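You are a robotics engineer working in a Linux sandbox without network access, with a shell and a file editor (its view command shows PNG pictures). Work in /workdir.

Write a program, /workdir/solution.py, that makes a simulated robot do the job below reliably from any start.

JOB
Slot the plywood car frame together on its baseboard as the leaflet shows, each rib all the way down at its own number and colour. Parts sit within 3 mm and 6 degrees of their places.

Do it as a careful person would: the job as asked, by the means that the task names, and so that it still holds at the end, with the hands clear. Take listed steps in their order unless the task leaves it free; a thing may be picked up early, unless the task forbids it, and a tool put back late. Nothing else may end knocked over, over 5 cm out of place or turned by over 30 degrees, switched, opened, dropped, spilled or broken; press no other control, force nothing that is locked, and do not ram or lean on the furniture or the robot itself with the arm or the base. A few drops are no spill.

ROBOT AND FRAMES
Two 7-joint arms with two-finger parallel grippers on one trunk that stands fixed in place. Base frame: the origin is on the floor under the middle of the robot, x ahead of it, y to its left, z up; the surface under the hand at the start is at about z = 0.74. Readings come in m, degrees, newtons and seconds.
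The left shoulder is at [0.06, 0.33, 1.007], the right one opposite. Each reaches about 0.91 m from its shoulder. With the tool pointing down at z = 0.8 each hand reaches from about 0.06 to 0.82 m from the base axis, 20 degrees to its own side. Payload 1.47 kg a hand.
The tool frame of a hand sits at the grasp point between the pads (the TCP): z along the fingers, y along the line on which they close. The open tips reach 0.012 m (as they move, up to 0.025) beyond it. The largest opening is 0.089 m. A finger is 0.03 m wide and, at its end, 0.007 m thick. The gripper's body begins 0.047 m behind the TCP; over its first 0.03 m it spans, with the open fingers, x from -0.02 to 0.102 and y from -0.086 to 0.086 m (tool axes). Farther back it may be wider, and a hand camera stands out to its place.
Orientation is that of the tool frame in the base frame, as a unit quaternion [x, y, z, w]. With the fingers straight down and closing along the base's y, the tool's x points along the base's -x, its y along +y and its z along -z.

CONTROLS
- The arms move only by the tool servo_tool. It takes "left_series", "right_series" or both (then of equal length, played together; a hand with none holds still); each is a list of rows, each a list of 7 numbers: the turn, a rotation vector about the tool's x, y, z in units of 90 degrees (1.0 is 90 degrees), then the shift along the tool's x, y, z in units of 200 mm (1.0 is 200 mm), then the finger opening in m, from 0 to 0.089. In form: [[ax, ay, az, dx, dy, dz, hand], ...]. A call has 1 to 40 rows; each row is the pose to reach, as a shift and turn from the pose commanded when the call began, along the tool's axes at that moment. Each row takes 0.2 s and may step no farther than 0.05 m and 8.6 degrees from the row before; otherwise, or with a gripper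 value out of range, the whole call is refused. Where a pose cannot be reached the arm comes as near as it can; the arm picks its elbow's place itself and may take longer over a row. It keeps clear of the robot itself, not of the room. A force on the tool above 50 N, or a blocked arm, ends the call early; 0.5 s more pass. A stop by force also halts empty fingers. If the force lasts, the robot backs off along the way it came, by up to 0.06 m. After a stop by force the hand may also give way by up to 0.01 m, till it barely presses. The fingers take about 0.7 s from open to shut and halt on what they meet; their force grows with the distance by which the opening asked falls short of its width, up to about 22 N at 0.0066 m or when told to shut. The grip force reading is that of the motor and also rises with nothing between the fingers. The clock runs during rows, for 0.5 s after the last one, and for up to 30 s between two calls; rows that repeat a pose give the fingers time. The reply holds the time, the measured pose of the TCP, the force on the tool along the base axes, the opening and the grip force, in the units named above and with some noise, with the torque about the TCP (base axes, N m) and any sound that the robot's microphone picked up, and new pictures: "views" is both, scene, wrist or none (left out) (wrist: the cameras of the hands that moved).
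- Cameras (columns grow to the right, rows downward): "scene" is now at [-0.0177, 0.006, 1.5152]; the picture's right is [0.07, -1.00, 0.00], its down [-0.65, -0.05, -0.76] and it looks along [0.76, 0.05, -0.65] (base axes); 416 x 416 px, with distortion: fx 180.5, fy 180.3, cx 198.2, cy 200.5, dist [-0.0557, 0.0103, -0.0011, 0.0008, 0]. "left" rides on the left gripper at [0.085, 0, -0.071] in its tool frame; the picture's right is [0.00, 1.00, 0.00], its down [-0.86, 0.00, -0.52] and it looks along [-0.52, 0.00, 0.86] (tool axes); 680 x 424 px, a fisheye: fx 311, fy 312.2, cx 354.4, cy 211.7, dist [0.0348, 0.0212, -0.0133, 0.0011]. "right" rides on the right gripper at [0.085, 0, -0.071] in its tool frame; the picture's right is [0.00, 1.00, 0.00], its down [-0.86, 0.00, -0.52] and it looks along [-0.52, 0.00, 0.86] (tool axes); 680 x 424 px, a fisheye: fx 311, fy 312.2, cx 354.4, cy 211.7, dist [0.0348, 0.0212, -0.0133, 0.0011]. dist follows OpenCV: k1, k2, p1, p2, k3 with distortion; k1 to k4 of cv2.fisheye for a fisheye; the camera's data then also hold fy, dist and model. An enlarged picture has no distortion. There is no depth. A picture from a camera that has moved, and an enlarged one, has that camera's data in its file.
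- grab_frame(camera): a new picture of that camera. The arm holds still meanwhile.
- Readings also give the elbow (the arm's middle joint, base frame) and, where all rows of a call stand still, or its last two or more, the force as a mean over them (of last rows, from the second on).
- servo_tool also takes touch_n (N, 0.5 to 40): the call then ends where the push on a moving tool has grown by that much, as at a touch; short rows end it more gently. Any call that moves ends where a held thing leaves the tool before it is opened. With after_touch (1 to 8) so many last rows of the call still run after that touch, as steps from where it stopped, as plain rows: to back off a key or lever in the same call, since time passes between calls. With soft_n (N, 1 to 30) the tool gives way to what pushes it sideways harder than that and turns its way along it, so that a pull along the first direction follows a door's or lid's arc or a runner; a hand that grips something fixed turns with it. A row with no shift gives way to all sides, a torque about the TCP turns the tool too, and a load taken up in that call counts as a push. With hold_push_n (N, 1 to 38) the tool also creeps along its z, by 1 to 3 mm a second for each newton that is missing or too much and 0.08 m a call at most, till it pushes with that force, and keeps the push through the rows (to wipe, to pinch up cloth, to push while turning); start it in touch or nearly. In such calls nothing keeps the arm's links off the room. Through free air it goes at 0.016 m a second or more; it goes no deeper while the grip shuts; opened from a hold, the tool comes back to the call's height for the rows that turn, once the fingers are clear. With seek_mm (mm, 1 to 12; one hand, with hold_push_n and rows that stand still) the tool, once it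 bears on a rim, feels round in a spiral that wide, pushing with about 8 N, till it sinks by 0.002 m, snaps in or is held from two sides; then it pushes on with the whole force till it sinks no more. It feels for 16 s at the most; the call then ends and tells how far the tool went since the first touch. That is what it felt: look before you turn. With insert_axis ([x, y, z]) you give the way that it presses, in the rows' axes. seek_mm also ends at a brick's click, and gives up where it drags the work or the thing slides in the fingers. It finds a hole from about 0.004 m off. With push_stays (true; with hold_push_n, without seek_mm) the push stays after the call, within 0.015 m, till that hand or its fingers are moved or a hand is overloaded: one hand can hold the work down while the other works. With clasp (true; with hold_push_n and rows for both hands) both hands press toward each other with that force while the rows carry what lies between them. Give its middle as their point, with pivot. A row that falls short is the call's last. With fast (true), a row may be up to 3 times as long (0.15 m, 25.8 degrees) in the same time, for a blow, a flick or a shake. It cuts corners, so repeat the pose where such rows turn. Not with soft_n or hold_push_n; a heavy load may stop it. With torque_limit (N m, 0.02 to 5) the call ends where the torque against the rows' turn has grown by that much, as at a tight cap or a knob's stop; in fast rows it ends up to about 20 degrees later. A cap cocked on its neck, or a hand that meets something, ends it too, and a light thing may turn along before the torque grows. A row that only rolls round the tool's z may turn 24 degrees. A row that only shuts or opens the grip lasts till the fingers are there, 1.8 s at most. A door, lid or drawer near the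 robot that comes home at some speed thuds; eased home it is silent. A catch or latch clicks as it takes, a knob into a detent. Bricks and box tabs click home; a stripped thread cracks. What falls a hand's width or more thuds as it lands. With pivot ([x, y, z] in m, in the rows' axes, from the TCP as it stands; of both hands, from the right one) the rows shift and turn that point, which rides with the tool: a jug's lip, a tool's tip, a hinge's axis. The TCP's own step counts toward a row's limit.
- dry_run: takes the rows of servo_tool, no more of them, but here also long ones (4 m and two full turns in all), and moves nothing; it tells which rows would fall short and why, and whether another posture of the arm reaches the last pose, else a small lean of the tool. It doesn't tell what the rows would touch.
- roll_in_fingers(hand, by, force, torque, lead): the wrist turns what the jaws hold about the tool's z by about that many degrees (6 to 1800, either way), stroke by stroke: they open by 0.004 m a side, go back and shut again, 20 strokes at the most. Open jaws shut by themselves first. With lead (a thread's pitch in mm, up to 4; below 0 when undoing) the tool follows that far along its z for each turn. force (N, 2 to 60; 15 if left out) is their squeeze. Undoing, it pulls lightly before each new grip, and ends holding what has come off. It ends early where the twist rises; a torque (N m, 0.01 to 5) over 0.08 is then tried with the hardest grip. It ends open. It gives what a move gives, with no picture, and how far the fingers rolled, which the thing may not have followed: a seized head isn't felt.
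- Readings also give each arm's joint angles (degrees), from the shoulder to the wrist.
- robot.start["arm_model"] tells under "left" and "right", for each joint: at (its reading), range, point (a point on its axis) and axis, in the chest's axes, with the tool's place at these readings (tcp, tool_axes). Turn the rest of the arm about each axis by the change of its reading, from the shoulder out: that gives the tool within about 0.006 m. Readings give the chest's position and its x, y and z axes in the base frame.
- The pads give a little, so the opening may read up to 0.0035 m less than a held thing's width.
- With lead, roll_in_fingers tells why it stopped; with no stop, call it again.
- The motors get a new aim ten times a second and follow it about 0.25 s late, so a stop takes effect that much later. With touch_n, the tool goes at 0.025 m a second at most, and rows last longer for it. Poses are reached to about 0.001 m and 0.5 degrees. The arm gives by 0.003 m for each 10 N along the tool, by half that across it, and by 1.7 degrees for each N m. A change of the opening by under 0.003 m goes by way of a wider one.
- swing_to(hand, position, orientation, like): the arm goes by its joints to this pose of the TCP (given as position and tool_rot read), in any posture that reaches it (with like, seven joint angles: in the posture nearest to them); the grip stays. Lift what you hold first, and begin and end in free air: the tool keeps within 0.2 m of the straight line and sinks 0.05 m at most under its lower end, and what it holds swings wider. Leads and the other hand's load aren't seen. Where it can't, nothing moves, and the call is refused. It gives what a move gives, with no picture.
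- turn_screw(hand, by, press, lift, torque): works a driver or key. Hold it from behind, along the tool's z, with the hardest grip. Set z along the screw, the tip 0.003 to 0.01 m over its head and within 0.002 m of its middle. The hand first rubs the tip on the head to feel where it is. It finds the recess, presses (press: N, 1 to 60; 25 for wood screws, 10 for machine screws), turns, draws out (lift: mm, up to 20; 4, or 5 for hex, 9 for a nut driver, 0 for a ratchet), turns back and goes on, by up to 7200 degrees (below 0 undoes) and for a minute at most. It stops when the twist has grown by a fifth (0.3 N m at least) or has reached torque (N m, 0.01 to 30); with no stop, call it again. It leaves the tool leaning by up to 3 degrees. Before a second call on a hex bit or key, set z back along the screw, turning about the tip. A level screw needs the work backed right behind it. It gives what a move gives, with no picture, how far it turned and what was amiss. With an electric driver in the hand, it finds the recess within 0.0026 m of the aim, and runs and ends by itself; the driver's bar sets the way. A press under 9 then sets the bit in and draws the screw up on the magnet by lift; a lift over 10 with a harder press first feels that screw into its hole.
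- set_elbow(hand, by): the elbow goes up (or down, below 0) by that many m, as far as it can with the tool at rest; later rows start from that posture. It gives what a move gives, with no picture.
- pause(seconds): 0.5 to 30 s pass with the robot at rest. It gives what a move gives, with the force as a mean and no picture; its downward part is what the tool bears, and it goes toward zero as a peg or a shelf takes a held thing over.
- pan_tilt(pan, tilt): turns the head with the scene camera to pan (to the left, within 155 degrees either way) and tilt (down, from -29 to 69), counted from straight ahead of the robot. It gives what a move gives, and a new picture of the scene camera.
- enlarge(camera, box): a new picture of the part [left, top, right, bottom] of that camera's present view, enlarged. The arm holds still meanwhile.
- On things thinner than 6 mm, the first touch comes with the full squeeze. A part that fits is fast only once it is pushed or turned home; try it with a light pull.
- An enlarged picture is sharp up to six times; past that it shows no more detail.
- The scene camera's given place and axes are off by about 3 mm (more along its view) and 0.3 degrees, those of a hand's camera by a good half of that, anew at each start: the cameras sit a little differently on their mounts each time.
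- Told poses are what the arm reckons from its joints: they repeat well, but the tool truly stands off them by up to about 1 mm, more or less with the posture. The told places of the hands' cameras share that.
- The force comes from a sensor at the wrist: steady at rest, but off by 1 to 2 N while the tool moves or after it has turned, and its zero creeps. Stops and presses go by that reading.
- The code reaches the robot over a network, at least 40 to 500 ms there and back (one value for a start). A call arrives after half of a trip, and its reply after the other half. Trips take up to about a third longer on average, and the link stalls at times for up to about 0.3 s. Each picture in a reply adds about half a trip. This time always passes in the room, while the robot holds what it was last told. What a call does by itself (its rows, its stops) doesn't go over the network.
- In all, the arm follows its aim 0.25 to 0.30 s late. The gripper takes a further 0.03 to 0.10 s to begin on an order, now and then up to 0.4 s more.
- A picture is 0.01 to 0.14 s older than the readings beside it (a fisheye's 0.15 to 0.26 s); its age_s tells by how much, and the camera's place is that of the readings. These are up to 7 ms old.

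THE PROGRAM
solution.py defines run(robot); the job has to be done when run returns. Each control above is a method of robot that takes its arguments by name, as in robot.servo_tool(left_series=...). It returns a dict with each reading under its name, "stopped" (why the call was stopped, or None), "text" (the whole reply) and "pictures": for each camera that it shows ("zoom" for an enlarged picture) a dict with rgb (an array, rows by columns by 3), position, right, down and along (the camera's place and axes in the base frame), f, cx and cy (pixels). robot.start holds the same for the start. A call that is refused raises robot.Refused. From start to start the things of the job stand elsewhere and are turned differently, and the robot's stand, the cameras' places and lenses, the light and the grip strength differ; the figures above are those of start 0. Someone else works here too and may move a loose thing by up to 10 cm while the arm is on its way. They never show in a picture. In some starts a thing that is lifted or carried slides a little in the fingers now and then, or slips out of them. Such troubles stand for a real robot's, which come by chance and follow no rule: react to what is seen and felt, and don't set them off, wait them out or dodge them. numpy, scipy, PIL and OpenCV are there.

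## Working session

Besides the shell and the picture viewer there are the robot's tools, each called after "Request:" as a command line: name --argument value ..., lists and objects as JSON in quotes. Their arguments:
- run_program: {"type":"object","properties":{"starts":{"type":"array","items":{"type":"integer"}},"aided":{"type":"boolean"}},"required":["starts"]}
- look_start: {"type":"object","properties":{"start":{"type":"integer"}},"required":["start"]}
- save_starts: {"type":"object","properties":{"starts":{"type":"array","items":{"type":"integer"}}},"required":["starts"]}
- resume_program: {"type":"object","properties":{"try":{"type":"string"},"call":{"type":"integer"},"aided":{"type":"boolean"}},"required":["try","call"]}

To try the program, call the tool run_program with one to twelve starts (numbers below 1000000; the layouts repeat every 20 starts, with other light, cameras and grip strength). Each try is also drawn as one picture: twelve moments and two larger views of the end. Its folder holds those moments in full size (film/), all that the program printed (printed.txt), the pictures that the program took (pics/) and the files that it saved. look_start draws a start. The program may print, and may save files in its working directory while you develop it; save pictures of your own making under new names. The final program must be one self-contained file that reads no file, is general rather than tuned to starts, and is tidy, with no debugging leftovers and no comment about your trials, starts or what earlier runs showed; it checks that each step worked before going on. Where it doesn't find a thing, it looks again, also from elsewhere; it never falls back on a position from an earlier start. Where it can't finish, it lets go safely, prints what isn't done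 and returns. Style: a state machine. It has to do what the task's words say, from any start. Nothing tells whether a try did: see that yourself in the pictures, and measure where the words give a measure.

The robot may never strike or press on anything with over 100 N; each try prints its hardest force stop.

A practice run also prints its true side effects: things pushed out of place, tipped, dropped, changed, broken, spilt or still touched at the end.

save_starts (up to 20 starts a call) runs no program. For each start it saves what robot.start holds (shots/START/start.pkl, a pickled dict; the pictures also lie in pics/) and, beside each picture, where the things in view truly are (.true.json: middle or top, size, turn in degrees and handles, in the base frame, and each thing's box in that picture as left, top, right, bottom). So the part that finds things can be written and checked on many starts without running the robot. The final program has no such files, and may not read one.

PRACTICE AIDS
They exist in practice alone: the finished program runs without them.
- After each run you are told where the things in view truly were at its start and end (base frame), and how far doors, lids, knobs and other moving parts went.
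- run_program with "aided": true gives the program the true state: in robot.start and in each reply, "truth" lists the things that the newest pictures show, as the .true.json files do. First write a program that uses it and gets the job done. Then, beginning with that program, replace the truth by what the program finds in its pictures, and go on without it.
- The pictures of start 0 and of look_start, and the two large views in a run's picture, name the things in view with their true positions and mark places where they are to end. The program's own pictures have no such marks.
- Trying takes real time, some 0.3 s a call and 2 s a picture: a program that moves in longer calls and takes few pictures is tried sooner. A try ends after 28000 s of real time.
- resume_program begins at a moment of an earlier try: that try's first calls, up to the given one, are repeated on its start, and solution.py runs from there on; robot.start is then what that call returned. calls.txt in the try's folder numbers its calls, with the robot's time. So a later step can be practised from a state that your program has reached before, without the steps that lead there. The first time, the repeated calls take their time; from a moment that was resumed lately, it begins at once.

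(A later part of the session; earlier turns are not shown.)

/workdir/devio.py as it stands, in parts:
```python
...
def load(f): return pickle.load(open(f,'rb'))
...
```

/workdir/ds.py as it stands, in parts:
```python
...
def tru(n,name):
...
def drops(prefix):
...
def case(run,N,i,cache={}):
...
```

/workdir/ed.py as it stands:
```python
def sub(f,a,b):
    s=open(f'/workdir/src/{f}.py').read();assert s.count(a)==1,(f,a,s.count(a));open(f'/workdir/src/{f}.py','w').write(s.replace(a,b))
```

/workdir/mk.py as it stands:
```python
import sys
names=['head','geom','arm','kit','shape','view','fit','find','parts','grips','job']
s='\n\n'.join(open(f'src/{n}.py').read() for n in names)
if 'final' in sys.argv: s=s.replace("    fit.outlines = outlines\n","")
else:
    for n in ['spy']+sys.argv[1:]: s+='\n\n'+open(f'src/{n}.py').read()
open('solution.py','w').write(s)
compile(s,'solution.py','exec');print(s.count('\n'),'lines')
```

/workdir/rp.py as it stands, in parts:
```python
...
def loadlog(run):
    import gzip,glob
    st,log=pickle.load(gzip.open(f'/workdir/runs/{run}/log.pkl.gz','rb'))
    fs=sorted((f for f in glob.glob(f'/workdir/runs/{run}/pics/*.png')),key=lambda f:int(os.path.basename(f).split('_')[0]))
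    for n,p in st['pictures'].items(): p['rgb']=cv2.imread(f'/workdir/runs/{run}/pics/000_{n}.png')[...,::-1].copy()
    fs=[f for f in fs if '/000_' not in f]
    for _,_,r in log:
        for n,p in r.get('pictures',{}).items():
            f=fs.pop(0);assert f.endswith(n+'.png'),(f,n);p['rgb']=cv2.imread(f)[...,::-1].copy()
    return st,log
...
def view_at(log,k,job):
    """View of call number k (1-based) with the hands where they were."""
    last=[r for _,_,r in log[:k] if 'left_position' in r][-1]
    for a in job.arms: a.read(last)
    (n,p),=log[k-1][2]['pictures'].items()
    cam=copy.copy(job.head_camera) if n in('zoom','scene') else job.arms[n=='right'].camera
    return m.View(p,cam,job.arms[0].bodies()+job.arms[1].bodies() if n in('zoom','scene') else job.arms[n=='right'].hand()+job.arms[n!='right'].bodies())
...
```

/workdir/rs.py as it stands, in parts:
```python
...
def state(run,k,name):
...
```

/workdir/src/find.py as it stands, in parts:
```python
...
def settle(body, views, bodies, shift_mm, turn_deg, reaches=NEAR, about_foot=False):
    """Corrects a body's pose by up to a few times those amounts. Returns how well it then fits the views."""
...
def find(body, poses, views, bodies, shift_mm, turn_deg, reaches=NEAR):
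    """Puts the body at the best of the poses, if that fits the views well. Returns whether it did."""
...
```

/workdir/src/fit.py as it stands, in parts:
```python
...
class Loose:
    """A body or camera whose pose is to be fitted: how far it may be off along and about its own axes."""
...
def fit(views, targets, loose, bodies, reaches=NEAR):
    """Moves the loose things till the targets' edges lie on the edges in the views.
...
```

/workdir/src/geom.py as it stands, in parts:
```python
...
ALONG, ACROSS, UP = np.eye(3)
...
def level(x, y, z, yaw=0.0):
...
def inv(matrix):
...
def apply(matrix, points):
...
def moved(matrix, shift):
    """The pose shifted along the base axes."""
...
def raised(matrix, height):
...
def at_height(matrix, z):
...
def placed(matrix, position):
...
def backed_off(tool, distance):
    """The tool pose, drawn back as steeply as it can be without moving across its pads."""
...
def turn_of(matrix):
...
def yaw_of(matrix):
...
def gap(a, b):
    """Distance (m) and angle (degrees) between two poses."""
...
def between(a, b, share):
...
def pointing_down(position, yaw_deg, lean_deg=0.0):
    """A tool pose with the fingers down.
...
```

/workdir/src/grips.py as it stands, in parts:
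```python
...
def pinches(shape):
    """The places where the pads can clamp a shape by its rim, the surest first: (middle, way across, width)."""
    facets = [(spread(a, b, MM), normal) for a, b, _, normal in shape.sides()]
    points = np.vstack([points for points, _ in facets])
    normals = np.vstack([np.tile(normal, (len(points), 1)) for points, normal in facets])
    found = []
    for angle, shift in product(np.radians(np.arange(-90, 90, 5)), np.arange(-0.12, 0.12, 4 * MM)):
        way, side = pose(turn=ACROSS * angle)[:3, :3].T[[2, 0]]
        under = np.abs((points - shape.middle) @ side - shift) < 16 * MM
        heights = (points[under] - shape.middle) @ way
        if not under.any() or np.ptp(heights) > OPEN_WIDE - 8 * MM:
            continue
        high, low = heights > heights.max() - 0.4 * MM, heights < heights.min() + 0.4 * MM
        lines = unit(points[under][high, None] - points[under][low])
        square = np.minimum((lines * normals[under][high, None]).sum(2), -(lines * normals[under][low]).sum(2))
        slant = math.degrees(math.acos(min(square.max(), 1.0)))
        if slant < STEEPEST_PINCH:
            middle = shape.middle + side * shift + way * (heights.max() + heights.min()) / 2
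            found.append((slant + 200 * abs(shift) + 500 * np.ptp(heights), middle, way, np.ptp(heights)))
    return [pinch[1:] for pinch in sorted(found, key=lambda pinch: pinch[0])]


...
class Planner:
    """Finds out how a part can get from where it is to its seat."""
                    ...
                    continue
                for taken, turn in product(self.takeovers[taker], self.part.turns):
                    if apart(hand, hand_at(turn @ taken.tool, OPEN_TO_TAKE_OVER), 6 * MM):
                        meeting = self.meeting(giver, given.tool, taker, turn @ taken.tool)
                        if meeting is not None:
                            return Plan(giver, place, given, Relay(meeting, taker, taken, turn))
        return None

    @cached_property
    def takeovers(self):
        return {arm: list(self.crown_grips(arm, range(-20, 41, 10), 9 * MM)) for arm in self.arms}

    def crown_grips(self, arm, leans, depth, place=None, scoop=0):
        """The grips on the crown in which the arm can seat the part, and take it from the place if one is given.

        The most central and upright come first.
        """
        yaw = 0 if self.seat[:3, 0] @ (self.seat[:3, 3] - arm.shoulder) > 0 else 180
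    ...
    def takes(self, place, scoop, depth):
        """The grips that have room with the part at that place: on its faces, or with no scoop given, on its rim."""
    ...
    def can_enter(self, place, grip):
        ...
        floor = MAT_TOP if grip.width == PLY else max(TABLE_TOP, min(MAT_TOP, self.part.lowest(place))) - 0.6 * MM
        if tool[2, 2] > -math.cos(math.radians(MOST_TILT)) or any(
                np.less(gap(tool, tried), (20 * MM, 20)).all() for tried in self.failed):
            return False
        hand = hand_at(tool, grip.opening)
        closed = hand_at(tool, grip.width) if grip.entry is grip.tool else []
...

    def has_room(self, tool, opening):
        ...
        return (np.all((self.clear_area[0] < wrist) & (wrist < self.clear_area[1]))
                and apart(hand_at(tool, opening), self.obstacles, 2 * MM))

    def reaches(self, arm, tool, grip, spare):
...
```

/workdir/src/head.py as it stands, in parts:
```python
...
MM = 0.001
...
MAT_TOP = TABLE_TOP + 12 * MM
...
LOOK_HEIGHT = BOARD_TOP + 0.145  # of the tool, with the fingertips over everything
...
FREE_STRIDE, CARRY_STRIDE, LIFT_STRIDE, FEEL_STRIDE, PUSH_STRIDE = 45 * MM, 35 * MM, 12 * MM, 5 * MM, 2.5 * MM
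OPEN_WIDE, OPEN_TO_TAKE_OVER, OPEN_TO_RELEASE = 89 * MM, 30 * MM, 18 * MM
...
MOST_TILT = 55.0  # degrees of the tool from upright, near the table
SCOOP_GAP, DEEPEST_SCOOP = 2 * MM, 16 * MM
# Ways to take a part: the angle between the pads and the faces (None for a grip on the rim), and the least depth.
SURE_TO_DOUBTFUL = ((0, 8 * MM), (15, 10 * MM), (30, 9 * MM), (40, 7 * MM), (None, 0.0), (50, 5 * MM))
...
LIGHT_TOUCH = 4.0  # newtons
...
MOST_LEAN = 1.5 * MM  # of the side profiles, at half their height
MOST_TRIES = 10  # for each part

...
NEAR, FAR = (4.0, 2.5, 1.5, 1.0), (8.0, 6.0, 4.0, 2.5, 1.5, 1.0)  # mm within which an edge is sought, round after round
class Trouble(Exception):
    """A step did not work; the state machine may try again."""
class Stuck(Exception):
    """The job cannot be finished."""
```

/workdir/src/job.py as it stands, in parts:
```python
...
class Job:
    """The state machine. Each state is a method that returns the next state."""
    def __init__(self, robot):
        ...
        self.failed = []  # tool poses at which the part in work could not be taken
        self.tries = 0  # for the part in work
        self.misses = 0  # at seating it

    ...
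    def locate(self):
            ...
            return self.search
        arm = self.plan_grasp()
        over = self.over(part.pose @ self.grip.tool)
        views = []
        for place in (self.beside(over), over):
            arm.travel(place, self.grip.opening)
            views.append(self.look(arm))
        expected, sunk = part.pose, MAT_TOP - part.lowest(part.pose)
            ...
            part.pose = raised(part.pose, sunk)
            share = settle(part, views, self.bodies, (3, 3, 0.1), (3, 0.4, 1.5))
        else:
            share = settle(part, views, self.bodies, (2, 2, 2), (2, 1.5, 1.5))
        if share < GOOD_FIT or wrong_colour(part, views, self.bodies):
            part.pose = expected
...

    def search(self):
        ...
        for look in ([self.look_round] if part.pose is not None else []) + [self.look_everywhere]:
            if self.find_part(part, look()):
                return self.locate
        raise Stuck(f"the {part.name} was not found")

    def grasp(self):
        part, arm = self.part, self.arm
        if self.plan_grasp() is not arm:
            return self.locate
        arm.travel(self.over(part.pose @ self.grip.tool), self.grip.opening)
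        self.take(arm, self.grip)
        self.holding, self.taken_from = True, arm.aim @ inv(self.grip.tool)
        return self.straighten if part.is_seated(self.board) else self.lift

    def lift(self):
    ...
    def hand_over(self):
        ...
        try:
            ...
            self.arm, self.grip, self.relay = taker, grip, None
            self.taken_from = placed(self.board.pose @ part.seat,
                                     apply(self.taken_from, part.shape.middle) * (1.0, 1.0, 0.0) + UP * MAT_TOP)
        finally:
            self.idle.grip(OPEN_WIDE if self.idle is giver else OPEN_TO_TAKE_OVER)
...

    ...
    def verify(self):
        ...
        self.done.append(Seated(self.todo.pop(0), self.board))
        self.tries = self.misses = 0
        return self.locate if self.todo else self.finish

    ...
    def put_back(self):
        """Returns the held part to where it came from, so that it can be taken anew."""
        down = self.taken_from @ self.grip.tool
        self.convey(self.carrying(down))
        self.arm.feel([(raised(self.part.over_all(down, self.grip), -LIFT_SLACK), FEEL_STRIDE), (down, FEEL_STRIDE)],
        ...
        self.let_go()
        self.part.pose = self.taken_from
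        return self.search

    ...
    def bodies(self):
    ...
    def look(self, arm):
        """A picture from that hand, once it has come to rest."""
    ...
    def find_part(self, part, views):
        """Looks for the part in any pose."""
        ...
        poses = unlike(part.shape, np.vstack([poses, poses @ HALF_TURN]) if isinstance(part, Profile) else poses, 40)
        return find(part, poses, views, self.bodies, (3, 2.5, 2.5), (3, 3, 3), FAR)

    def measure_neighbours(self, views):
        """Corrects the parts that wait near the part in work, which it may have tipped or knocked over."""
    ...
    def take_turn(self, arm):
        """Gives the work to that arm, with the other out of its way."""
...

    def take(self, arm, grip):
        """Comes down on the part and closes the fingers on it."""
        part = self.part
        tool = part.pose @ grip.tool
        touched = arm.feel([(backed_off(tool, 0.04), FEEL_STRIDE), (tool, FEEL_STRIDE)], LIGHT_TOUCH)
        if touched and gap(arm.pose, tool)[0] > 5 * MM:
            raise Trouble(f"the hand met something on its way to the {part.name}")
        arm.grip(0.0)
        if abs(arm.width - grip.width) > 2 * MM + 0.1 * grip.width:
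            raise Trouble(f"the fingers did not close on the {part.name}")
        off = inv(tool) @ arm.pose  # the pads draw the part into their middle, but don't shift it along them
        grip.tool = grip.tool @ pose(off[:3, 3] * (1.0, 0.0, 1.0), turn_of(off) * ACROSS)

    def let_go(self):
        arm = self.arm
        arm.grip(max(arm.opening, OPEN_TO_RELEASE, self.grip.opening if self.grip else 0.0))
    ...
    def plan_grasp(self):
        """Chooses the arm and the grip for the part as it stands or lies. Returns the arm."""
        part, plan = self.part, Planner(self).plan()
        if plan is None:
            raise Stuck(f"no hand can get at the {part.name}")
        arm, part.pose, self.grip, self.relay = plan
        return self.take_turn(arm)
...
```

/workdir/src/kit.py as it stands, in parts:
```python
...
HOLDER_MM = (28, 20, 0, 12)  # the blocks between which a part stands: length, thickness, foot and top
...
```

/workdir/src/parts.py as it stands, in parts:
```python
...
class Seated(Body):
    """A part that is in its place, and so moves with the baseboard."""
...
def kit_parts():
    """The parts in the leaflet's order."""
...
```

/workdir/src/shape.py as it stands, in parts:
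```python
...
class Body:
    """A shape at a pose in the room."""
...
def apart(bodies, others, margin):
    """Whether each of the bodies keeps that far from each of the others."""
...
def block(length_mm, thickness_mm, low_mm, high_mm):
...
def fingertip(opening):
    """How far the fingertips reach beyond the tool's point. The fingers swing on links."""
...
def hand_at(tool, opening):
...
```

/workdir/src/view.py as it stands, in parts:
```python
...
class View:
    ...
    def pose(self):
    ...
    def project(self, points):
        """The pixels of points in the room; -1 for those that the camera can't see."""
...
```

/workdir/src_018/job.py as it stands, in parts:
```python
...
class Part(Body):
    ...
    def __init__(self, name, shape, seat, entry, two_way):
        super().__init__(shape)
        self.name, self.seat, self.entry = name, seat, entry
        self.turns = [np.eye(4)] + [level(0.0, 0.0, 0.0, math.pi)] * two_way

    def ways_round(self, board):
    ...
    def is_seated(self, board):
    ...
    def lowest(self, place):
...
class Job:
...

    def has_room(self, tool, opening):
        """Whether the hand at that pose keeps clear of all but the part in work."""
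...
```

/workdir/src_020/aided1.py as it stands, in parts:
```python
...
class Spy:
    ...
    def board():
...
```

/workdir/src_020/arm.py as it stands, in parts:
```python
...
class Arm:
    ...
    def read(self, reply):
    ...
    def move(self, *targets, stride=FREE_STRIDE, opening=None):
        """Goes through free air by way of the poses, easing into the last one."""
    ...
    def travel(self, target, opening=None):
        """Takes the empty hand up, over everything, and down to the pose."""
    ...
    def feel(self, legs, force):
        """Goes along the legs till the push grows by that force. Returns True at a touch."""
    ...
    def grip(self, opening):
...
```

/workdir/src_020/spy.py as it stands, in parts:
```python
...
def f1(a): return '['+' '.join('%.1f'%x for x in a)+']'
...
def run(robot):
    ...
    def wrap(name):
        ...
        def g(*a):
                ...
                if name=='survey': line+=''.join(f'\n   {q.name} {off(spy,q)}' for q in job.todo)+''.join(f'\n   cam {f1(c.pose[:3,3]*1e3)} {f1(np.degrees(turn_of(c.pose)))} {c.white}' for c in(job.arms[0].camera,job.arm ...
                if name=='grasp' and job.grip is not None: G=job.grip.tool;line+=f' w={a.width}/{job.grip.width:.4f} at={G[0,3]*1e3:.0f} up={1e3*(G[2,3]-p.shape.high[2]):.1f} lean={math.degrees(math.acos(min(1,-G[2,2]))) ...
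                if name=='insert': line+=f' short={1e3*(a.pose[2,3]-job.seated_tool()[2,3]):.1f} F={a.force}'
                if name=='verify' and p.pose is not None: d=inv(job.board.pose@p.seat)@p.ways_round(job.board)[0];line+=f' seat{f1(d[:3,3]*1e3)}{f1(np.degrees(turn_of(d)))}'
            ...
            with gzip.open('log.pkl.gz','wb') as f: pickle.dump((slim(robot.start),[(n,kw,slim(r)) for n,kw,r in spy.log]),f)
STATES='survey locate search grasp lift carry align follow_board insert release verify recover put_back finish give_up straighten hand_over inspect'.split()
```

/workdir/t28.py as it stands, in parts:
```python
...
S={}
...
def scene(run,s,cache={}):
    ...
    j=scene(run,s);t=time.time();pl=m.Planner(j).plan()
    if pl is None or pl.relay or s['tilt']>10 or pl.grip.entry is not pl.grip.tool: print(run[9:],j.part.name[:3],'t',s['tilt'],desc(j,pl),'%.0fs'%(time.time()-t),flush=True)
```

```bash
cd /workdir && python - <<'E'
from ed import sub
sub('grips','''        if not under.any() or np.ptp(heights) > OPEN_WIDE - 8 * MM:''','''        if not under.any() or not 40 * MM < np.ptp(heights) < OPEN_WIDE - 8 * MM:''')
sub('grips','''        if tool[2, 2] > -math.cos(math.radians(MOST_TILT)) or any(
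                np.less(gap(tool, tried), (20 * MM, 20)).all() for tried in self.failed):
            return False
''','''        if tool[2, 2] > -math.cos(math.radians(MOST_TILT)) or self.tried_in_vain(tool):
            return False
''')
sub('grips','''    def has_room(self, tool, opening):''','''    def tried_in_vain(self, tool):
        return sum(np.less(gap(tool, tried), (20 * MM, 20)).all() for tried in self.failed) > 1

    def has_room(self, tool, opening):''')
sub('grips','''    @cached_property
    def takeovers(self):''','''    def shove(self):
        """How closed fingers can push the part into the open: (arm, the tool's first pose, its last), or None."""
        part, choices = self.part, []
        for quarter in range(4):
            way = level(0.0, 0.0, 0.0, yaw_of(part.pose) + quarter * math.pi / 2)[:3, 0]
            for distance in np.arange(10, 71, 10) * MM:
                after = moved(part.pose, way * distance)
                x, y = np.abs(apply(after, part.shape.middle) - self.board.pose[:3, 3] - ALONG * 0.05)[:2]
                if not apart([Body(part.shape, raised(after, 2 * MM))], self.obstacles, -MM):
                    break
                if distance > 25 * MM and x < 0.1 and y < 0.42:
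                    free = any(any(self.takes(after, scoop, depth + 3 * MM)) for scoop, depth in SURE_TO_DOUBTFUL[:4:3])
                    choices.append((distance if free else 1.0 - distance, distance, way))
        for _, distance, way in sorted(choices, key=lambda choice: choice[0]):
            for start, arm in product(self.pushers(way, distance), self.arms):
                end = moved(start, way * (distance + SHOVE_RUN_UP))
                if arm.reaches(start, end, at_height(start, LOOK_HEIGHT), at_height(end, LOOK_HEIGHT)):
                    return arm, start, end
        return None

    def pushers(self, way, distance):
        """The tool poses from which closed fingers have room to push the part that way; the lowest first."""
        part = self.part
        frame = level(*apply(part.pose, part.shape.middle)[:2], 0.0, math.atan2(way[1], way[0]))
        skin = apply(inv(frame), part.skin)
        for tip, side, yaw in product(max(part.lowest(part.pose), MAT_TOP) + np.array([1, 6, 13, 20, 28]) * MM,
                                      sorted(np.arange(-24, 25, 3) * MM, key=abs), (90, -90, 0, 180)):
            half_width, half_length = (15 * MM, 7 * MM) if yaw % 180 else (7 * MM, 15 * MM)
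            ahead = skin[(np.abs(skin[:, 1] - side) < half_width - 3 * MM) & (skin[:, 2] > tip + 3 * MM), 0]
            if len(ahead) > 8:
                start = frame @ pointing_down((ahead.min() - half_length - SHOVE_RUN_UP, side, tip + fingertip(0.0)), yaw)
                if (apart(hand_at(start, 0.0), [part], 2 * MM) and not self.tried_in_vain(start)
                        and all(self.has_room(moved(start, way * run), 0.0)
                                for run in np.linspace(0.0, distance + SHOVE_RUN_UP, 5))):
                    yield start

    @cached_property
    def takeovers(self):''')
sub('head','SCOOP_GAP, DEEPEST_SCOOP = 2 * MM, 16 * MM\n','SCOOP_GAP, DEEPEST_SCOOP, SHOVE_RUN_UP = 2 * MM, 16 * MM, 5 * MM\n')
sub('head','MOST_TRIES = 10','MOST_TRIES = 24')
sub('job','''        arm = self.plan_grasp()
        over = self.over(part.pose @ self.grip.tool)
        views = []
''','''        arm = self.plan_grasp()
        if arm is None:
            return self.shove
        over = self.over(part.pose @ self.grip.entry)
        views, self.found_in = self.found_in, []
''')
sub('job','''            share = settle(part, views, self.bodies, (2, 2, 2), (2, 1.5, 1.5))
''','''            share = fit(views, [part], [Loose(part, 4, 4, part.shape.middle)], self.bodies, FAR)[0]
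''')
sub('job','''            if self.find_part(part, look()):
                return self.locate
''','''            self.found_in = look()
            if self.find_part(part, self.found_in):
                self.measure_neighbours(self.found_in)
                return self.locate
''')
sub('job','''    def grasp(self):
        part, arm = self.part, self.arm
        if self.plan_grasp() is not arm:
            return self.locate
        arm.travel(self.over(part.pose @ self.grip.tool), self.grip.opening)
        self.take(arm, self.grip)
        self.holding, self.taken_from = True, arm.aim @ inv(self.grip.tool)
        return self.straighten if part.is_seated(self.board) else self.lift
''','''    def shove(self):
        """Pushes a part that no hand can get at into the open."""
        shove = Planner(self).shove()
        if shove is None:
            raise Stuck(f"no hand can get at the {self.part.name}")
        arm, start, end = shove
        self.failed.append(start)
        self.take_turn(arm).travel(at_height(start, LOOK_HEIGHT), 0.0)
        if not arm.feel([(start, FEEL_STRIDE)], LIGHT_TOUCH):
            arm.feel([(end, FEEL_STRIDE)], LIGHT_TOUCH)
            arm.move(between(arm.aim, start, 0.1), stride=LIFT_STRIDE)
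        arm.move(at_height(arm.aim, LOOK_HEIGHT), stride=LIFT_STRIDE)
        return self.search

    def grasp(self):
        part, arm = self.part, self.arm
        if self.plan_grasp() is not arm:
            return self.locate
        self.failed.append(part.pose @ self.grip.entry)
        arm.travel(self.over(self.failed[-1]), self.grip.opening)
        self.take(arm, self.grip)
        self.holding, self.taken_from = True, arm.aim
        if self.relay is None:
            self.failed.pop()
        return self.straighten if part.is_seated(self.board) else self.lift
''')
sub('job','''            self.taken_from = placed(self.board.pose @ part.seat,
                                     apply(self.taken_from, part.shape.middle) * (1.0, 1.0, 0.0) + UP * MAT_TOP)
''','')
sub('job','''        down = self.taken_from @ self.grip.tool
''','''        down = self.part.home @ self.grip.tool if self.relay is None else self.taken_from
''')
sub('job','''        self.part.pose = self.taken_from
''','''        self.part.pose = down @ inv(self.grip.tool)
''')
sub('job','''        self.tries = self.misses = 0
        return self.locate if''','''        self.tries, self.misses, self.failed = 0, 0, []
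        return self.locate if''')
sub('job','''        self.tries = 0  # for''','''        self.found_in = []  # the views in which it was last found
        self.tries = 0  # for''')
sub('job','''            share = settle(part, views, self.bodies, (3, 3, 0.1), (3, 0.4, 1.5))
''','''            share = settle(part, views, self.bodies, (3, 3, 0.1), (3, 0.4, 1.5))
            part.home = part.pose
''')
sub('parts','''        self.name, self.seat, self.entry = name, seat, entry
''','''        self.name, self.seat, self.entry = name, seat, entry
        self.home = None  # where it last stood on the mat
''')
sub('job','''        return find(part, poses, views, self.bodies, (3, 2.5, 2.5), (3, 3, 3), FAR)
''','''        found = find(part, poses, views, self.bodies, (3, 2.5, 2.5), (3, 3, 3), FAR)
        if found:
            fit(views, [part], [Loose(part, 6, 6, part.shape.middle)], self.bodies, FAR)
        return found
''')
s=open('src/job.py').read()
a=s.index('    def take(self, arm, grip)');b=s.index('    def let_go')
s=s[:a]+'''    def take(self, arm, grip):
        """Comes down on the part and closes the fingers on it."""
        part = self.part
        tool = part.pose @ grip.entry
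        touched = arm.feel([(backed_off(tool, 0.04), FEEL_STRIDE), (tool, FEEL_STRIDE)], LIGHT_TOUCH)
        if touched and gap(arm.pose, tool)[0] > max(3 * MM, grip.depth - 15 * MM):
            raise Trouble(f"the hand met something on its way to the {part.name}")
        arm.grip(0.0)
        widest = 2 * MM + 1.1 * grip.width if grip.entry is grip.tool else grip.opening - 3 * MM
        if not 0.9 * grip.width - 2 * MM < arm.width < widest:
            raise Trouble(f"the fingers did not close on the {part.name}")
        off = inv(tool) @ arm.pose  # the pads draw the part into their middle, but don't shift it along them
        grip.tool = grip.tool @ pose(off[:3, 3] * (1.0, 0.0, 1.0), turn_of(off) * ACROSS)

'''+s[b:]
s=s.replace('''        if plan is None:
            raise Stuck(f"no hand can get at the {part.name}")
        arm, part.pose''','''        if plan is None:
            return None
        arm, part.pose''').replace('Returns the arm."""','Returns the arm, or None."""')
open('src/job.py','w').write(s)
sub('spy',"straighten hand_over inspect","straighten hand_over shove")
sub('spy',"""line+=f' w={a.width}/{job.grip.width:.4f} at={G[0,3]*1e3:.0f} up={1e3*(G[2,3]-p.shape.high[2]):.1f} lean={math.degrees(math.acos(min(1,-G[2,2]))):.0f}'""","""line+=f' w={a.width*1e3:.1f}/{job.grip.width*1e3:.0f} at={G[0,3]*1e3:.0f},{G[2,3]*1e3:.0f} d={job.grip.depth*1e3:.0f} sc={gap(G,job.grip.entry)[1]:.0f} lean={math.degrees(math.acos(min(1,-G[2,2]))):.0f} z={f1(a.pose[:3,2])}'""")
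sub('spy',"""                if name=='insert':""","""                if name in('lift','carry','hand_over'): line+=f' w={a.width*1e3:.1f}'
                if name=='insert':""")
E
python mk.py; cat >> t28.py <<'E'
    if pl is None:
        t=time.time();sh=m.Planner(j).shove()
        print(run[9:],'   shove',sh and (sh[0].side,np.round((sh[1][:3,3]-m.apply(j.part.pose,j.part.shape.middle))*1e3),np.round((sh[2]-sh[1])[:3,3]*1e3),np.round(np.degrees(m.yaw_of(sh[1])))),'%.0fs'%(time.time()-t))
E
sed -i "s/if pl is None or pl.relay or s\['tilt'\]>10 or pl.grip.entry is not pl.grip.tool:/if pl is None or pl.grip.width>.01:/" t28.py
(OMP_NUM_THREADS=1 timeout 560 python t28.py 0 > v/o0.txt 2>&1 & OMP_NUM_THREADS=1 timeout 560 python t28.py 1 > v/o1.txt 2>&1; wait); cat v/o0.txt v/o1.txt
```

```text
1823 lines
0 ora t 9 NONE 4s
0    shove ('right', array([-74., -12.,  23.]), array([35.,  0.,  0.]), np.float64(90.0)) 3s
1 red t 59 NONE 4s
1    shove None 5s
8 ora t 32 NONE 4s
8    shove ('right', array([-74.,  17.,  12.]), array([35., -1.,  0.]), np.float64(88.0)) 3s
9 ora t 0 NONE 4s
9    shove None 4s
10 blu t 101 l w60 d14 sc0 at[-60, 23] z[0.2, 0.0, -1.0] RELAY 90 3s
1 ora t 21 NONE 4s
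1    shove None 3s
9 gre t 100 l w58 d11 sc0 at[-60, 22] z[0.0, -0.2, -1.0] RELAY 90 3s
```

```bash
cd /workdir && cat > t29.py <<'E'
from ds import *
GT=pickle.load(open('gt020.pkl','rb'))
want=[tuple(a.split(':')) for a in sys.argv[1:]];ims=[]
for run,N,i in drops('020'):
    if (run[9:],N[i]['part'][:3]) not in want: continue
    j,views,e=case(run,N,i);p=j.part;p.pose=GT[run,i][1]
    for v in views:
        c=v.project(m.apply(p.pose,p.shape.middle)[None])[0]
        ims.append(cv2.resize(cv2.getRectSubPix(v.data['rgb'][...,::-1].copy(),(220,220),tuple(map(float,c))),(330,330),interpolation=cv2.INTER_CUBIC))
cv2.imwrite('v/a.png',np.vstack([np.hstack(ims[k:k+4]) for k in range(0,len(ims),4)]))
E
python t29.py 1:red 9:ora 9:red 6:yel 8:ora
```

```text
(no output)
```

View /workdir/v/a.png

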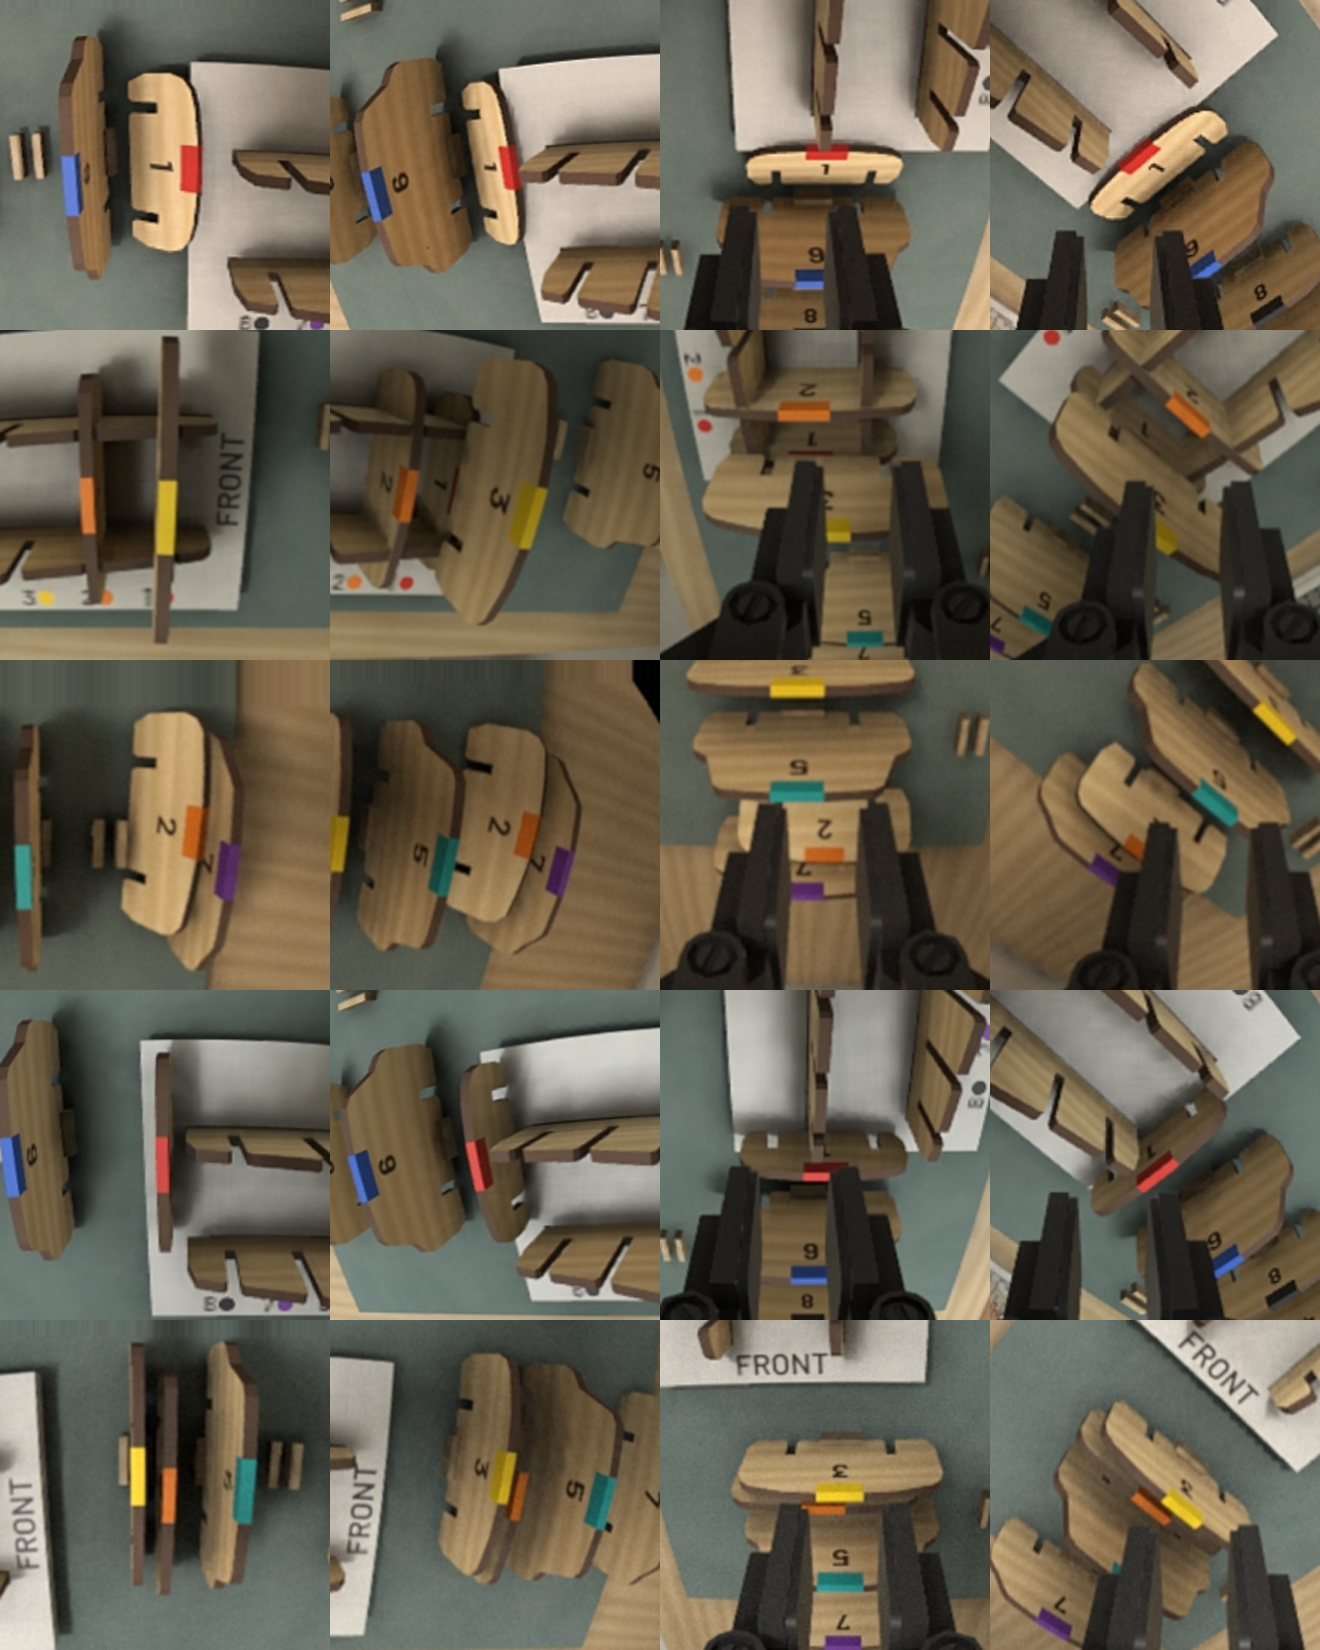

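```bash
cd /workdir && cat > t30.py <<'E'
from t28 import *
import math
want=[tuple(a.split(':')) for a in sys.argv[1:]];MM=.001
for (run,i),s in S.items():
    if (run[9:],s['todo'][0][0][:3]) not in want: continue
    j=scene(run,s);P=m.Planner(j);part=j.part;print(run,part.name)
    for q in range(4):
        way=m.level(0,0,0,m.yaw_of(part.pose)+q*math.pi/2)[:3,0]
        pen=[round(1e3*min(min(o.distance(b.skin).min(),b.distance(o.skin).min()) for o in P.obstacles),1) for b in (m.Body(part.shape,m.raised(m.moved(part.pose,way*d*MM),2*MM)) for d in range(0,71,10))]
        print('  ',way,np.array(pen),[sum(1 for _ in P.pushers(way,d)) for d in (.03,.06)])
E
python t30.py 1:red 9:ora 1:ora
```

```text
020_start1 red rib
   [ 1. -0.  0.] [1.7 1.7 1.7 1.7 1.7 1.7 1.7 1.7] [0, 0]
   [0. 1. 0.] [ 1.7 -1.4 -5.6 -2.9 -2.9 -2.6 -5.6 -3.4] [0, 0]
   [-1.  0.  0.] [1.7 1.6 1.6 1.6 1.6 1.6 1.6 1.7] [0, 0]
   [-0. -1.  0.] [ 1.7 -2.7 -5.1 -9.6 -9.6 -9.6 -9.6 -9.6] [0, 0]
020_start1 orange rib
   [ 1. -0.  0.] [-0.3 -0.2 -0.2 -0.2 -0.1 -1.6 -5.1 -1.6] [0, 0]
   [0. 1. 0.] [-0.3 -3.  -4.1 -3.  -2.3 -2.9 -2.8 -4.6] [0, 0]
   [-1.  0.  0.] [-0.3 -0.3 -0.3 -0.4 -0.4 -0.4 -0.4 -0.4] [0, 0]
   [-0. -1.  0.] [-0.3  1.9 -4.1 -2.1 -1.5  5.5 -3.1 -4.6] [0, 0]
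020_start9 orange rib
   [ 1.   -0.01  0.  ] [2.6 2.6 2.6 2.6 2.6 2.6 2.6 2.7] [0, 0]
   [0.01 1.   0.  ] [ 2.6 -1.6 -2.1  1.2 11.1 16.3  6.4 -3.5] [0, 0]
   [-1.    0.01  0.  ] [2.6 2.6 2.6 2.6 2.6 2.6 2.6 5.5] [0, 0]
   [-0.01 -1.    0.  ] [ 2.6  6.3 -2.5 -2.1 -2.5  7.5  1.1 -1.6] [0, 0]
```

```bash
cd /workdir && python - <<'E'
from ed import sub
s=open('src/grips.py').read()
a=s.index('        for tip, side, yaw in product(max(part.lowest');b=s.index('    @cached_property\n    def takeovers')
s=s[:a]+'''        for tip, side, yaw in product(max(part.lowest(part.pose), MAT_TOP) + np.arange(1, 45, 3.6) * MM,
                                      sorted(np.arange(-24, 25, 2) * MM, key=abs), (90, -90, 0, 180)):
            ahead = skin[(np.abs(skin[:, 1] - side) < (12 if yaw % 180 else 4) * MM) & (skin[:, 2] > tip + 3 * MM), 0]
            if len(ahead) > 8:
                start = frame @ pointing_down((ahead.min() - 15 * MM - SHOVE_RUN_UP, side, tip + fingertip(0.0)), yaw)
                if (not self.tried_in_vain(start) and apart(hand_at(start, 0.0), [part], 2 * MM)
                        and all(self.has_room(moved(start, way * run), 0.0, MM)
                                for run in np.linspace(distance + SHOVE_RUN_UP, 0.0, 5))):
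                    yield start

'''+s[b:]
open('src/grips.py','w').write(s)
sub('grips','def has_room(self, tool, opening):','def has_room(self, tool, opening, margin=2 * MM):')
sub('grips','self.obstacles, 2 * MM))','self.obstacles, margin))')
sub('grips','for distance in np.arange(10, 71, 10) * MM:','for distance in np.arange(10, 81, 10) * MM:')
E
python mk.py; python t30.py 1:red 9:ora 1:ora
```

```text
1822 lines
020_start1 red rib
   [ 1. -0.  0.] [1.7 1.7 1.7 1.7 1.7 1.7 1.7 1.7] [20, 20]
   [0. 1. 0.] [ 1.7 -1.4 -5.6 -2.9 -2.9 -2.6 -5.6 -3.4] [0, 0]
   [-1.  0.  0.] [1.7 1.6 1.6 1.6 1.6 1.6 1.6 1.7] [20, 20]
   [-0. -1.  0.] [ 1.7 -2.7 -5.1 -9.6 -9.6 -9.6 -9.6 -9.6] [0, 0]
020_start1 orange rib
   [ 1. -0.  0.] [-0.3 -0.2 -0.2 -0.2 -0.1 -1.6 -5.1 -1.6] [2, 2]
   [0. 1. 0.] [-0.3 -3.  -4.1 -3.  -2.3 -2.9 -2.8 -4.6] [0, 0]
   [-1.  0.  0.] [-0.3 -0.3 -0.3 -0.4 -0.4 -0.4 -0.4 -0.4] [2, 2]
   [-0. -1.  0.] [-0.3  1.9 -4.1 -2.1 -1.5  5.5 -3.1 -4.6] [0, 0]
020_start9 orange rib
   [ 1.   -0.01  0.  ] [2.6 2.6 2.6 2.6 2.6 2.6 2.6 2.7] [42, 24]
   [0.01 1.   0.  ] [ 2.6 -1.6 -2.1  1.2 11.1 16.3  6.4 -3.5] [0, 0]
   [-1.    0.01  0.  ] [2.6 2.6 2.6 2.6 2.6 2.6 2.6 5.5] [36, 24]
   [-0.01 -1.    0.  ] [ 2.6  6.3 -2.5 -2.1 -2.5  7.5  1.1 -1.6] [0, 0]
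```

```bash
cd /workdir && cat > mkres.py <<'E'
"""writes src/res.py: states of the 020 landings for resume_program"""
from ds import *
import base64,zlib
GT=pickle.load(open('gt020.pkl','rb'));ST={};STARTS={};order=[q.name for q in m.kit_parts()];last=None
for run,N,i in drops('020'):
    if run not in STARTS:
        st,log=pickle.load(gzip.open(f'runs/{run}/log.pkl.gz'));STARTS[run]={k:v for k,v in st.items() if k not in('truth','text')};known={}
    n=N[i-1];name=N[i]['part'];known[name]=GT[run,i][1];r=log[N[i]['n0']-1][2]
    left={k:known.get(k,p) for k,p in n['todo'].items() if order.index(k)<order.index(name)}
    ST[round(r['clock'],1),tuple(r['left_position'])]=dict(run=run,part=name,left=left,arm=n['arm'],**{k:n[k] for k in('board','todo','done','holders','cams')})
    e=tru(N[i],name)
    if not any(name in x['done'] for x in N): print(run[9:],name[:3],'t%d'%e['tilt'],'call',N[i]['n0'],'left',[k[:3] for k in left])
def plain(x):
    if isinstance(x,np.ndarray): return ('ND',x.tolist())
    if isinstance(x,dict): return {k:plain(v) for k,v in x.items()}
    if isinstance(x,(list,tuple)): return [plain(v) for v in x]
    return x
blob=base64.b64encode(zlib.compress(pickle.dumps(plain((ST,STARTS))),9)).decode()
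open('src/res.py','w').write('''import base64,zlib
def _un(x):
    if isinstance(x,tuple): return np.array(x[1])
    if isinstance(x,dict): return {k:_un(v) for k,v in x.items()}
    if isinstance(x,list): return [_un(v) for v in x]
    return x
ST,STARTS=_un(pickle.loads(zlib.decompress(base64.b64decode(%r))))
_run=run
class Resumed:
    def __init__(s,robot):
        s.robot=robot;now=robot.start;s.Refused=robot.Refused
        s.state=ST[min(ST,key=lambda k:abs(k[0]-now['clock'])/30+1e3*np.linalg.norm(np.array(k[1])-now['left_position']))]
        s.start=dict(STARTS[s.state['run']]);s.start['pictures']={n:dict(p,rgb=np.full((416,416,3),128,np.uint8)) for n,p in s.start['pictures'].items()}
        s.start.update({k:v for k,v in now.items() if k not in('pictures','arm_model')})
    def __getattr__(s,n): return getattr(s.robot,n)
def HOOK(job,spy):
    n=spy.robot.state
    for c,(p,w) in zip((job.arms[0].camera,job.arms[1].camera,job.head_camera),n['cams']): c.pose,c.white=p,w
    job.board.pose=n['board'];job.holders=[Body(block(*HOLDER_MM),p) for p in n['holders']];todo=[];job.left=[]
    for p in job.todo:
        if p.name in n['done']: job.done.append(Seated(p,job.board));job.done[-1].on_board=n['done'][p.name]
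        elif p.name in n['left']: p.pose=n['left'][p.name];job.left.append(p)
        else: p.pose=p.home=n['todo'][p.name];todo.append(p)
    job.todo=todo;job.arm=job.arms[n['arm']=='right'];first=todo[0]
    for a in job.arms: a.opening=max(a.width,.018)
    B=Job.bodies.fget;Job.bodies=property(lambda s:B(s)+s.left)
    O=Job.profile_offset;Job.profile_offset=lambda s:O(s) if s.profiles else np.zeros(3)
    job.survey=job.search;loc=job.locate
    def locate(): return loc() if job.part is first else None
    job.locate=locate
    if 'EXPERIMENT' in globals(): EXPERIMENT(job,spy)
def run(robot):
    try: _run(Resumed(robot))
    finally:
        import builtins;builtins.print(open('dev.txt').read()[-5000:])
'''%blob)
E
python mkres.py; python mk.py res
```

```text
0 red t90 call 163 left []
0 ora t9 call 192 left ['red']
0 gre t25 call 221 left ['red', 'ora', 'yel']
0 tea t51 call 349 left ['red', 'ora', 'yel', 'gre']
1 red t59 call 152 left []
1 ora t21 call 181 left ['red']
1 tea t51 call 263 left ['red', 'ora', 'yel']
2 yel t74 call 271 left []
2 tea t75 call 352 left ['yel']
2 pur t8 call 436 left ['yel', 'tea']
3 red t90 call 136 left []
3 ora t8 call 164 left ['red']
3 tea t47 call 245 left ['red', 'ora', 'yel']
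3 pur t0 call 325 left ['red', 'ora', 'yel', 'tea']
3 bla t90 call 380 left ['red', 'ora', 'yel', 'tea', 'pur']
5 sec t69 call 80 left []
5 red t90 call 109 left ['sec']
5 ora t0 call 136 left ['sec', 'red']
5 yel t101 call 303 left ['sec', 'red', 'ora']
5 gre t106 call 331 left ['sec', 'red', 'ora', 'yel']
5 tea t90 call 359 left ['sec', 'red', 'ora', 'yel', 'gre']
5 blu t90 call 388 left ['sec', 'red', 'ora', 'yel', 'gre', 'tea']
6 yel t1 call 253 left []
6 gre t25 call 308 left ['yel']
6 tea t64 call 433 left ['yel', 'gre']
6 pur t64 call 514 left ['yel', 'gre', 'tea']
8 ora t32 call 190 left []
8 gre t16 call 273 left ['ora']
9 red t0 call 134 left []
9 ora t0 call 162 left ['red']
9 gre t100 call 190 left ['red', 'ora', 'yel']
9 bla t90 call 382 left ['red', 'ora', 'yel', 'gre']
10 fir t49 call 49 left []
10 red t90 call 107 left ['fir']
10 blu t101 call 347 left ['fir', 'red']
10 bla t99 call 442 left ['fir', 'red', 'blu']
11 tea t43 call 324 left []
1859 lines
```

Request:
resume_program --try "020_start3" --call 136 --aided true

```text
start 3: the program ran to its end; ended at 727 s after 208 calls; force stops 0; side effects: none; picture: runs/021_start3/film.png
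truly, at the start (base frame, m): side profile middle [0.703, 0.195, 0.803], turned -90.0 degrees; side profile middle [0.703, -0.185, 0.803], turned -90.0 degrees; red taped rib middle [0.585, 0.295, 0.775], turned 0.0 degrees; orange taped rib middle [0.585, -0.33, 0.78], turned 0.0 degrees; yellow taped rib middle [0.585, -0.24, 0.784], turned 0.0 degrees; green taped rib middle [0.585, 0.385, 0.796], turned 0.0 degrees; teal taped rib middle [0.585, -0.285, 0.8], turned 0.0 degrees; blue taped rib middle [0.585, 0.25, 0.797], turned 0.0 degrees; purple taped rib middle [0.585, -0.375, 0.789], turned 0.0 degrees; black taped rib middle [0.585, 0.34, 0.784], turned 0.0 degrees; grooved baseboard middle [0.55, 0.005, 0.762], turned -90.0 degrees; frame board middle [0.585, 0.005, 0.752], turned -90.0 degrees
truly, at the end (base frame, m): side profile middle [0.516, 0.005, 0.815], turned -90.0 degrees; side profile middle [0.584, 0.005, 0.815], turned -90.0 degrees; red taped rib middle [0.587, 0.313, 0.767], turned -2.0 degrees; orange taped rib middle [0.585, -0.33, 0.78], turned 0.0 degrees; yellow taped rib middle [0.585, -0.24, 0.784], turned 0.0 degrees; green taped rib middle [0.585, 0.385, 0.796], turned 0.0 degrees; teal taped rib middle [0.585, -0.285, 0.8], turned 0.0 degrees; blue taped rib middle [0.585, 0.25, 0.797], turned 0.0 degrees; purple taped rib middle [0.585, -0.375, 0.789], turned 0.0 degrees; black taped rib middle [0.585, 0.342, 0.784], turned 0.0 degrees; grooved baseboard middle [0.55, 0.005, 0.762], turned -90.0 degrees; frame board middle [0.585, 0.005, 0.752], turned -90.0 degrees
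.1 0.6 -0.5 -2.5]
Trouble: the left arm cannot reach its next place.
61-63 370s recover>search red l sh[]
63-77 388s search>locate red l sh[0.21, 0.84, 0.82, 0.84, 0.39, 0.67] part[-0.6 -0.2 0.7 -0.5 -2.4]
77-77 388s locate>EXC red l sh[] part[-0.6 -0.2 0.7 -0.5 -2.4]
Trouble: the left arm cannot reach its next place.
77-79 408s recover>search red l sh[]
79-93 425s search>locate red l sh[0.19, 0.85, 0.82, 0.83, 0.37, 0.42] part[-0.5 0.0 0.9 -0.5 -3.2]
93-93 425s locate>EXC red l sh[] part[-0.5 0.0 0.9 -0.5 -3.2]
Trouble: the left arm cannot reach its next place.
93-95 447s recover>search red l sh[]
95-109 464s search>locate red l sh[0.18, 0.85, 0.82, 0.84, 0.36, 0.41] part[-0.7 -0.1 0.4 -0.5 -2.6]
109-109 464s locate>EXC red l sh[] part[-0.7 -0.1 0.4 -0.5 -2.6]
Trouble: the left arm cannot reach its next place.
109-111 484s recover>search red l sh[]
111-125 501s search>locate red l sh[0.19, 0.84, 0.82, 0.84, 0.42, 0.36] part[-0.5 -0.2 0.5 -0.5 -1.8]
125-125 501s locate>EXC red l sh[] part[-0.5 -0.2 0.5 -0.5 -1.8]
Trouble: the left arm cannot reach its next place.
125-127 524s recover>search red l sh[]
127-141 542s search>locate red l sh[0.19, 0.86, 0.81, 0.85, 0.41, 0.74] part[-0.6 -0.2 0.3 -0.5 -1.9]
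141-141 542s locate>EXC red l sh[] part[-0.6 -0.2 0.3 -0.5 -1.9]
Trouble: the left arm cannot reach its next place.
141-143 564s recover>search red l sh[]
143-157 581s search>locate red l sh[0.18, 0.82, 0.81, 0.82, 0.36, 0.32] part[-0.5 -0.2 0.0 -0.5 -1.3]
157-157 581s locate>EXC red l sh[] part[-0.5 -0.2 0.0 -0.5 -1.3]
Trouble: the left arm cannot reach its next place.
157-159 604s recover>search red l sh[]
159-173 621s search>locate red l sh[0.19, 0.84, 0.82, 0.82, 0.4, 0.38] part[-0.5 -0.1 0.4 -0.5 -2.3]
173-173 621s locate>EXC red l sh[] part[-0.5 -0.1 0.4 -0.5 -2.3]
Trouble: the left arm cannot reach its next place.
173-175 642s recover>search red l sh[]
175-189 659s search>locate red l sh[0.22, 0.83, 0.82, 0.83, 0.39, 0.43] part[-0.4 -0.2 0.3 -0.5 -2.3]
189-189 659s locate>EXC red l sh[] part[-0.4 -0.2 0.3 -0.5 -2.3]
Trouble: the left arm cannot reach its next place.
189-191 684s recover>search red l sh[]
191-205 701s search>locate red l sh[0.2, 0.83, 0.81, 0.82, 0.51, 0.4] part[-0.7 -0.2 0.7 -0.6 -2.6]
205-205 701s locate>EXC red l sh[] part[-0.7 -0.2 0.7 -0.6 -2.6]
Not finished, because too many tries have failed. Not in place: red rib, orange rib, yellow rib, green rib, teal rib, blue rib, purple rib, black rib.
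205-208 727s give_up>None red l sh[]
```

```bash
cd /workdir && cat mock1.py; tail -5 runs/021_start3/calls.txt
```

```text
import pickle,numpy as np,importlib.util,os,sys,json,glob
from scipy.spatial.transform import Rotation as Ro
os.chdir('/tmp')
sp=importlib.util.spec_from_file_location('s','/workdir/solution.py');m=importlib.util.module_from_spec(sp);sp.loader.exec_module(m)
class R:
    replay=1
    class Refused(Exception):pass
    def __init__(s,st):
        s.start=st;s.r=dict(st);s.k={h:m.Kinematics(st,h) for h in('left','right')};s.t=0;s.n=0
        s.p={h:m.pose(st[h+'_position'],Ro.from_quat(st[h+'_tool_rot']).as_rotvec()) for h in s.k}
    def put(s,h,p,check=True):
        s.p[h]=p;s.r[h+'_position']=p[:3,3];s.r[h+'_tool_rot']=Ro.from_matrix(p[:3,:3]).as_quat()
        b=m.LEAST_ELBOW_BEND;m.LEAST_ELBOW_BEND=.3;q=s.k[h].inverse(p);m.LEAST_ELBOW_BEND=b
        if q is None: print('   far',h,p[:3,3].round(3),s.n)
        else: s.r[h+'_joint angles']=np.degrees(q)
        d=np.linalg.norm((s.p['left']-s.p['right'])[:2,3])
        if d<.19: print('   close',round(d,3),s.n)
    def reply(s,stop=None): s.n+=1;s.r.update(stopped=stop,text='',clock=s.t);return dict(s.r,pictures={})
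    def swing_to(s,hand,position,orientation,like): s.t+=3.5;s.put(hand,m.pose(position,Ro.from_quat(orientation).as_rotvec()));return s.reply()
    def servo_tool(s,**kw):
        for h in s.k:
            rows=kw.get(h+'_series')
            if rows is None: continue
            assert 1<=len(rows)<=40;p0=last=s.p[h]
            for k,r in enumerate(rows):
                p=p0@m.pose(np.array(r[3:6])*.2,np.array(r[:3])*np.pi/2);d,a=m.gap(p,last);assert d<=.05 and a<=8.6,(d,a);last=p;s.t+=.2
                if k%3==0 or k==len(rows)-1: s.put(h,p)
            s.r[h+'_grip_width']=max(.006,rows[-1][6])
        s.t+=.5;return s.reply()
    def pause(s,seconds): s.t+=seconds;return s.reply()
    def grab_frame(s,camera): s.n+=1;return dict(pictures={camera:dict(s.start['pictures'][camera])},text='')
    def enlarge(s,camera,box): s.n+=1;assert min(box)>=0 and max(box)<=416;return dict(pictures={'zoom':dict(s.start['pictures']['scene'])},text='')
for n in map(int,sys.argv[1:]):
    st=pickle.load(open(f'/workdir/shots/{n}/start.pkl','rb'))
    c=[e for f in glob.glob(f'/workdir/shots/{n}/pics/*true.json') for e in json.load(open(f))['things'] if e['name']=='blue taped rib'][0]['centre'];bx,by=c[0]-.035,c[1]-.245
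    Y=dict(zip(('first','second')+m.COLOURS,(.19,-.19,.29,-.335,-.245,.38,-.29,.245,-.38,.335)))
    def find(b,*a):
        n=getattr(b,'name','board').split()[0]
        b.pose=m.level(bx,by,.772) if n=='board' else m.level(bx+.153,by+Y[n],.752,-np.pi/2) if n in('first','second') else m.level(bx+.035,by+Y[n],.752);return True
    m.find=find;m.guesses=lambda b,*a:(find(b),[b.pose])[1];m.wrong_colour=lambda*a:False;m.standing_poses=lambda*a:None;m.settle=lambda*a,**k:1;m.fit=lambda*a:[1]
    m.print=lambda *a:None if 'in its' in a[0] else print(*a)
    r=R(st);m.run(r);print([l.split()[3:5]+l.split()[-3:] for l in open('/tmp/dev.txt') if 'grasp>' in l and 'lean=0' not in l]);print(n,round(bx,3),round(by,3),'t',round(r.t),'calls',r.n)
340 701.1 s pause
341 701.2 s grab_frame
342 725.1 s swing_to
343 726.0 s servo_tool
344 726.9 s servo_tool
```

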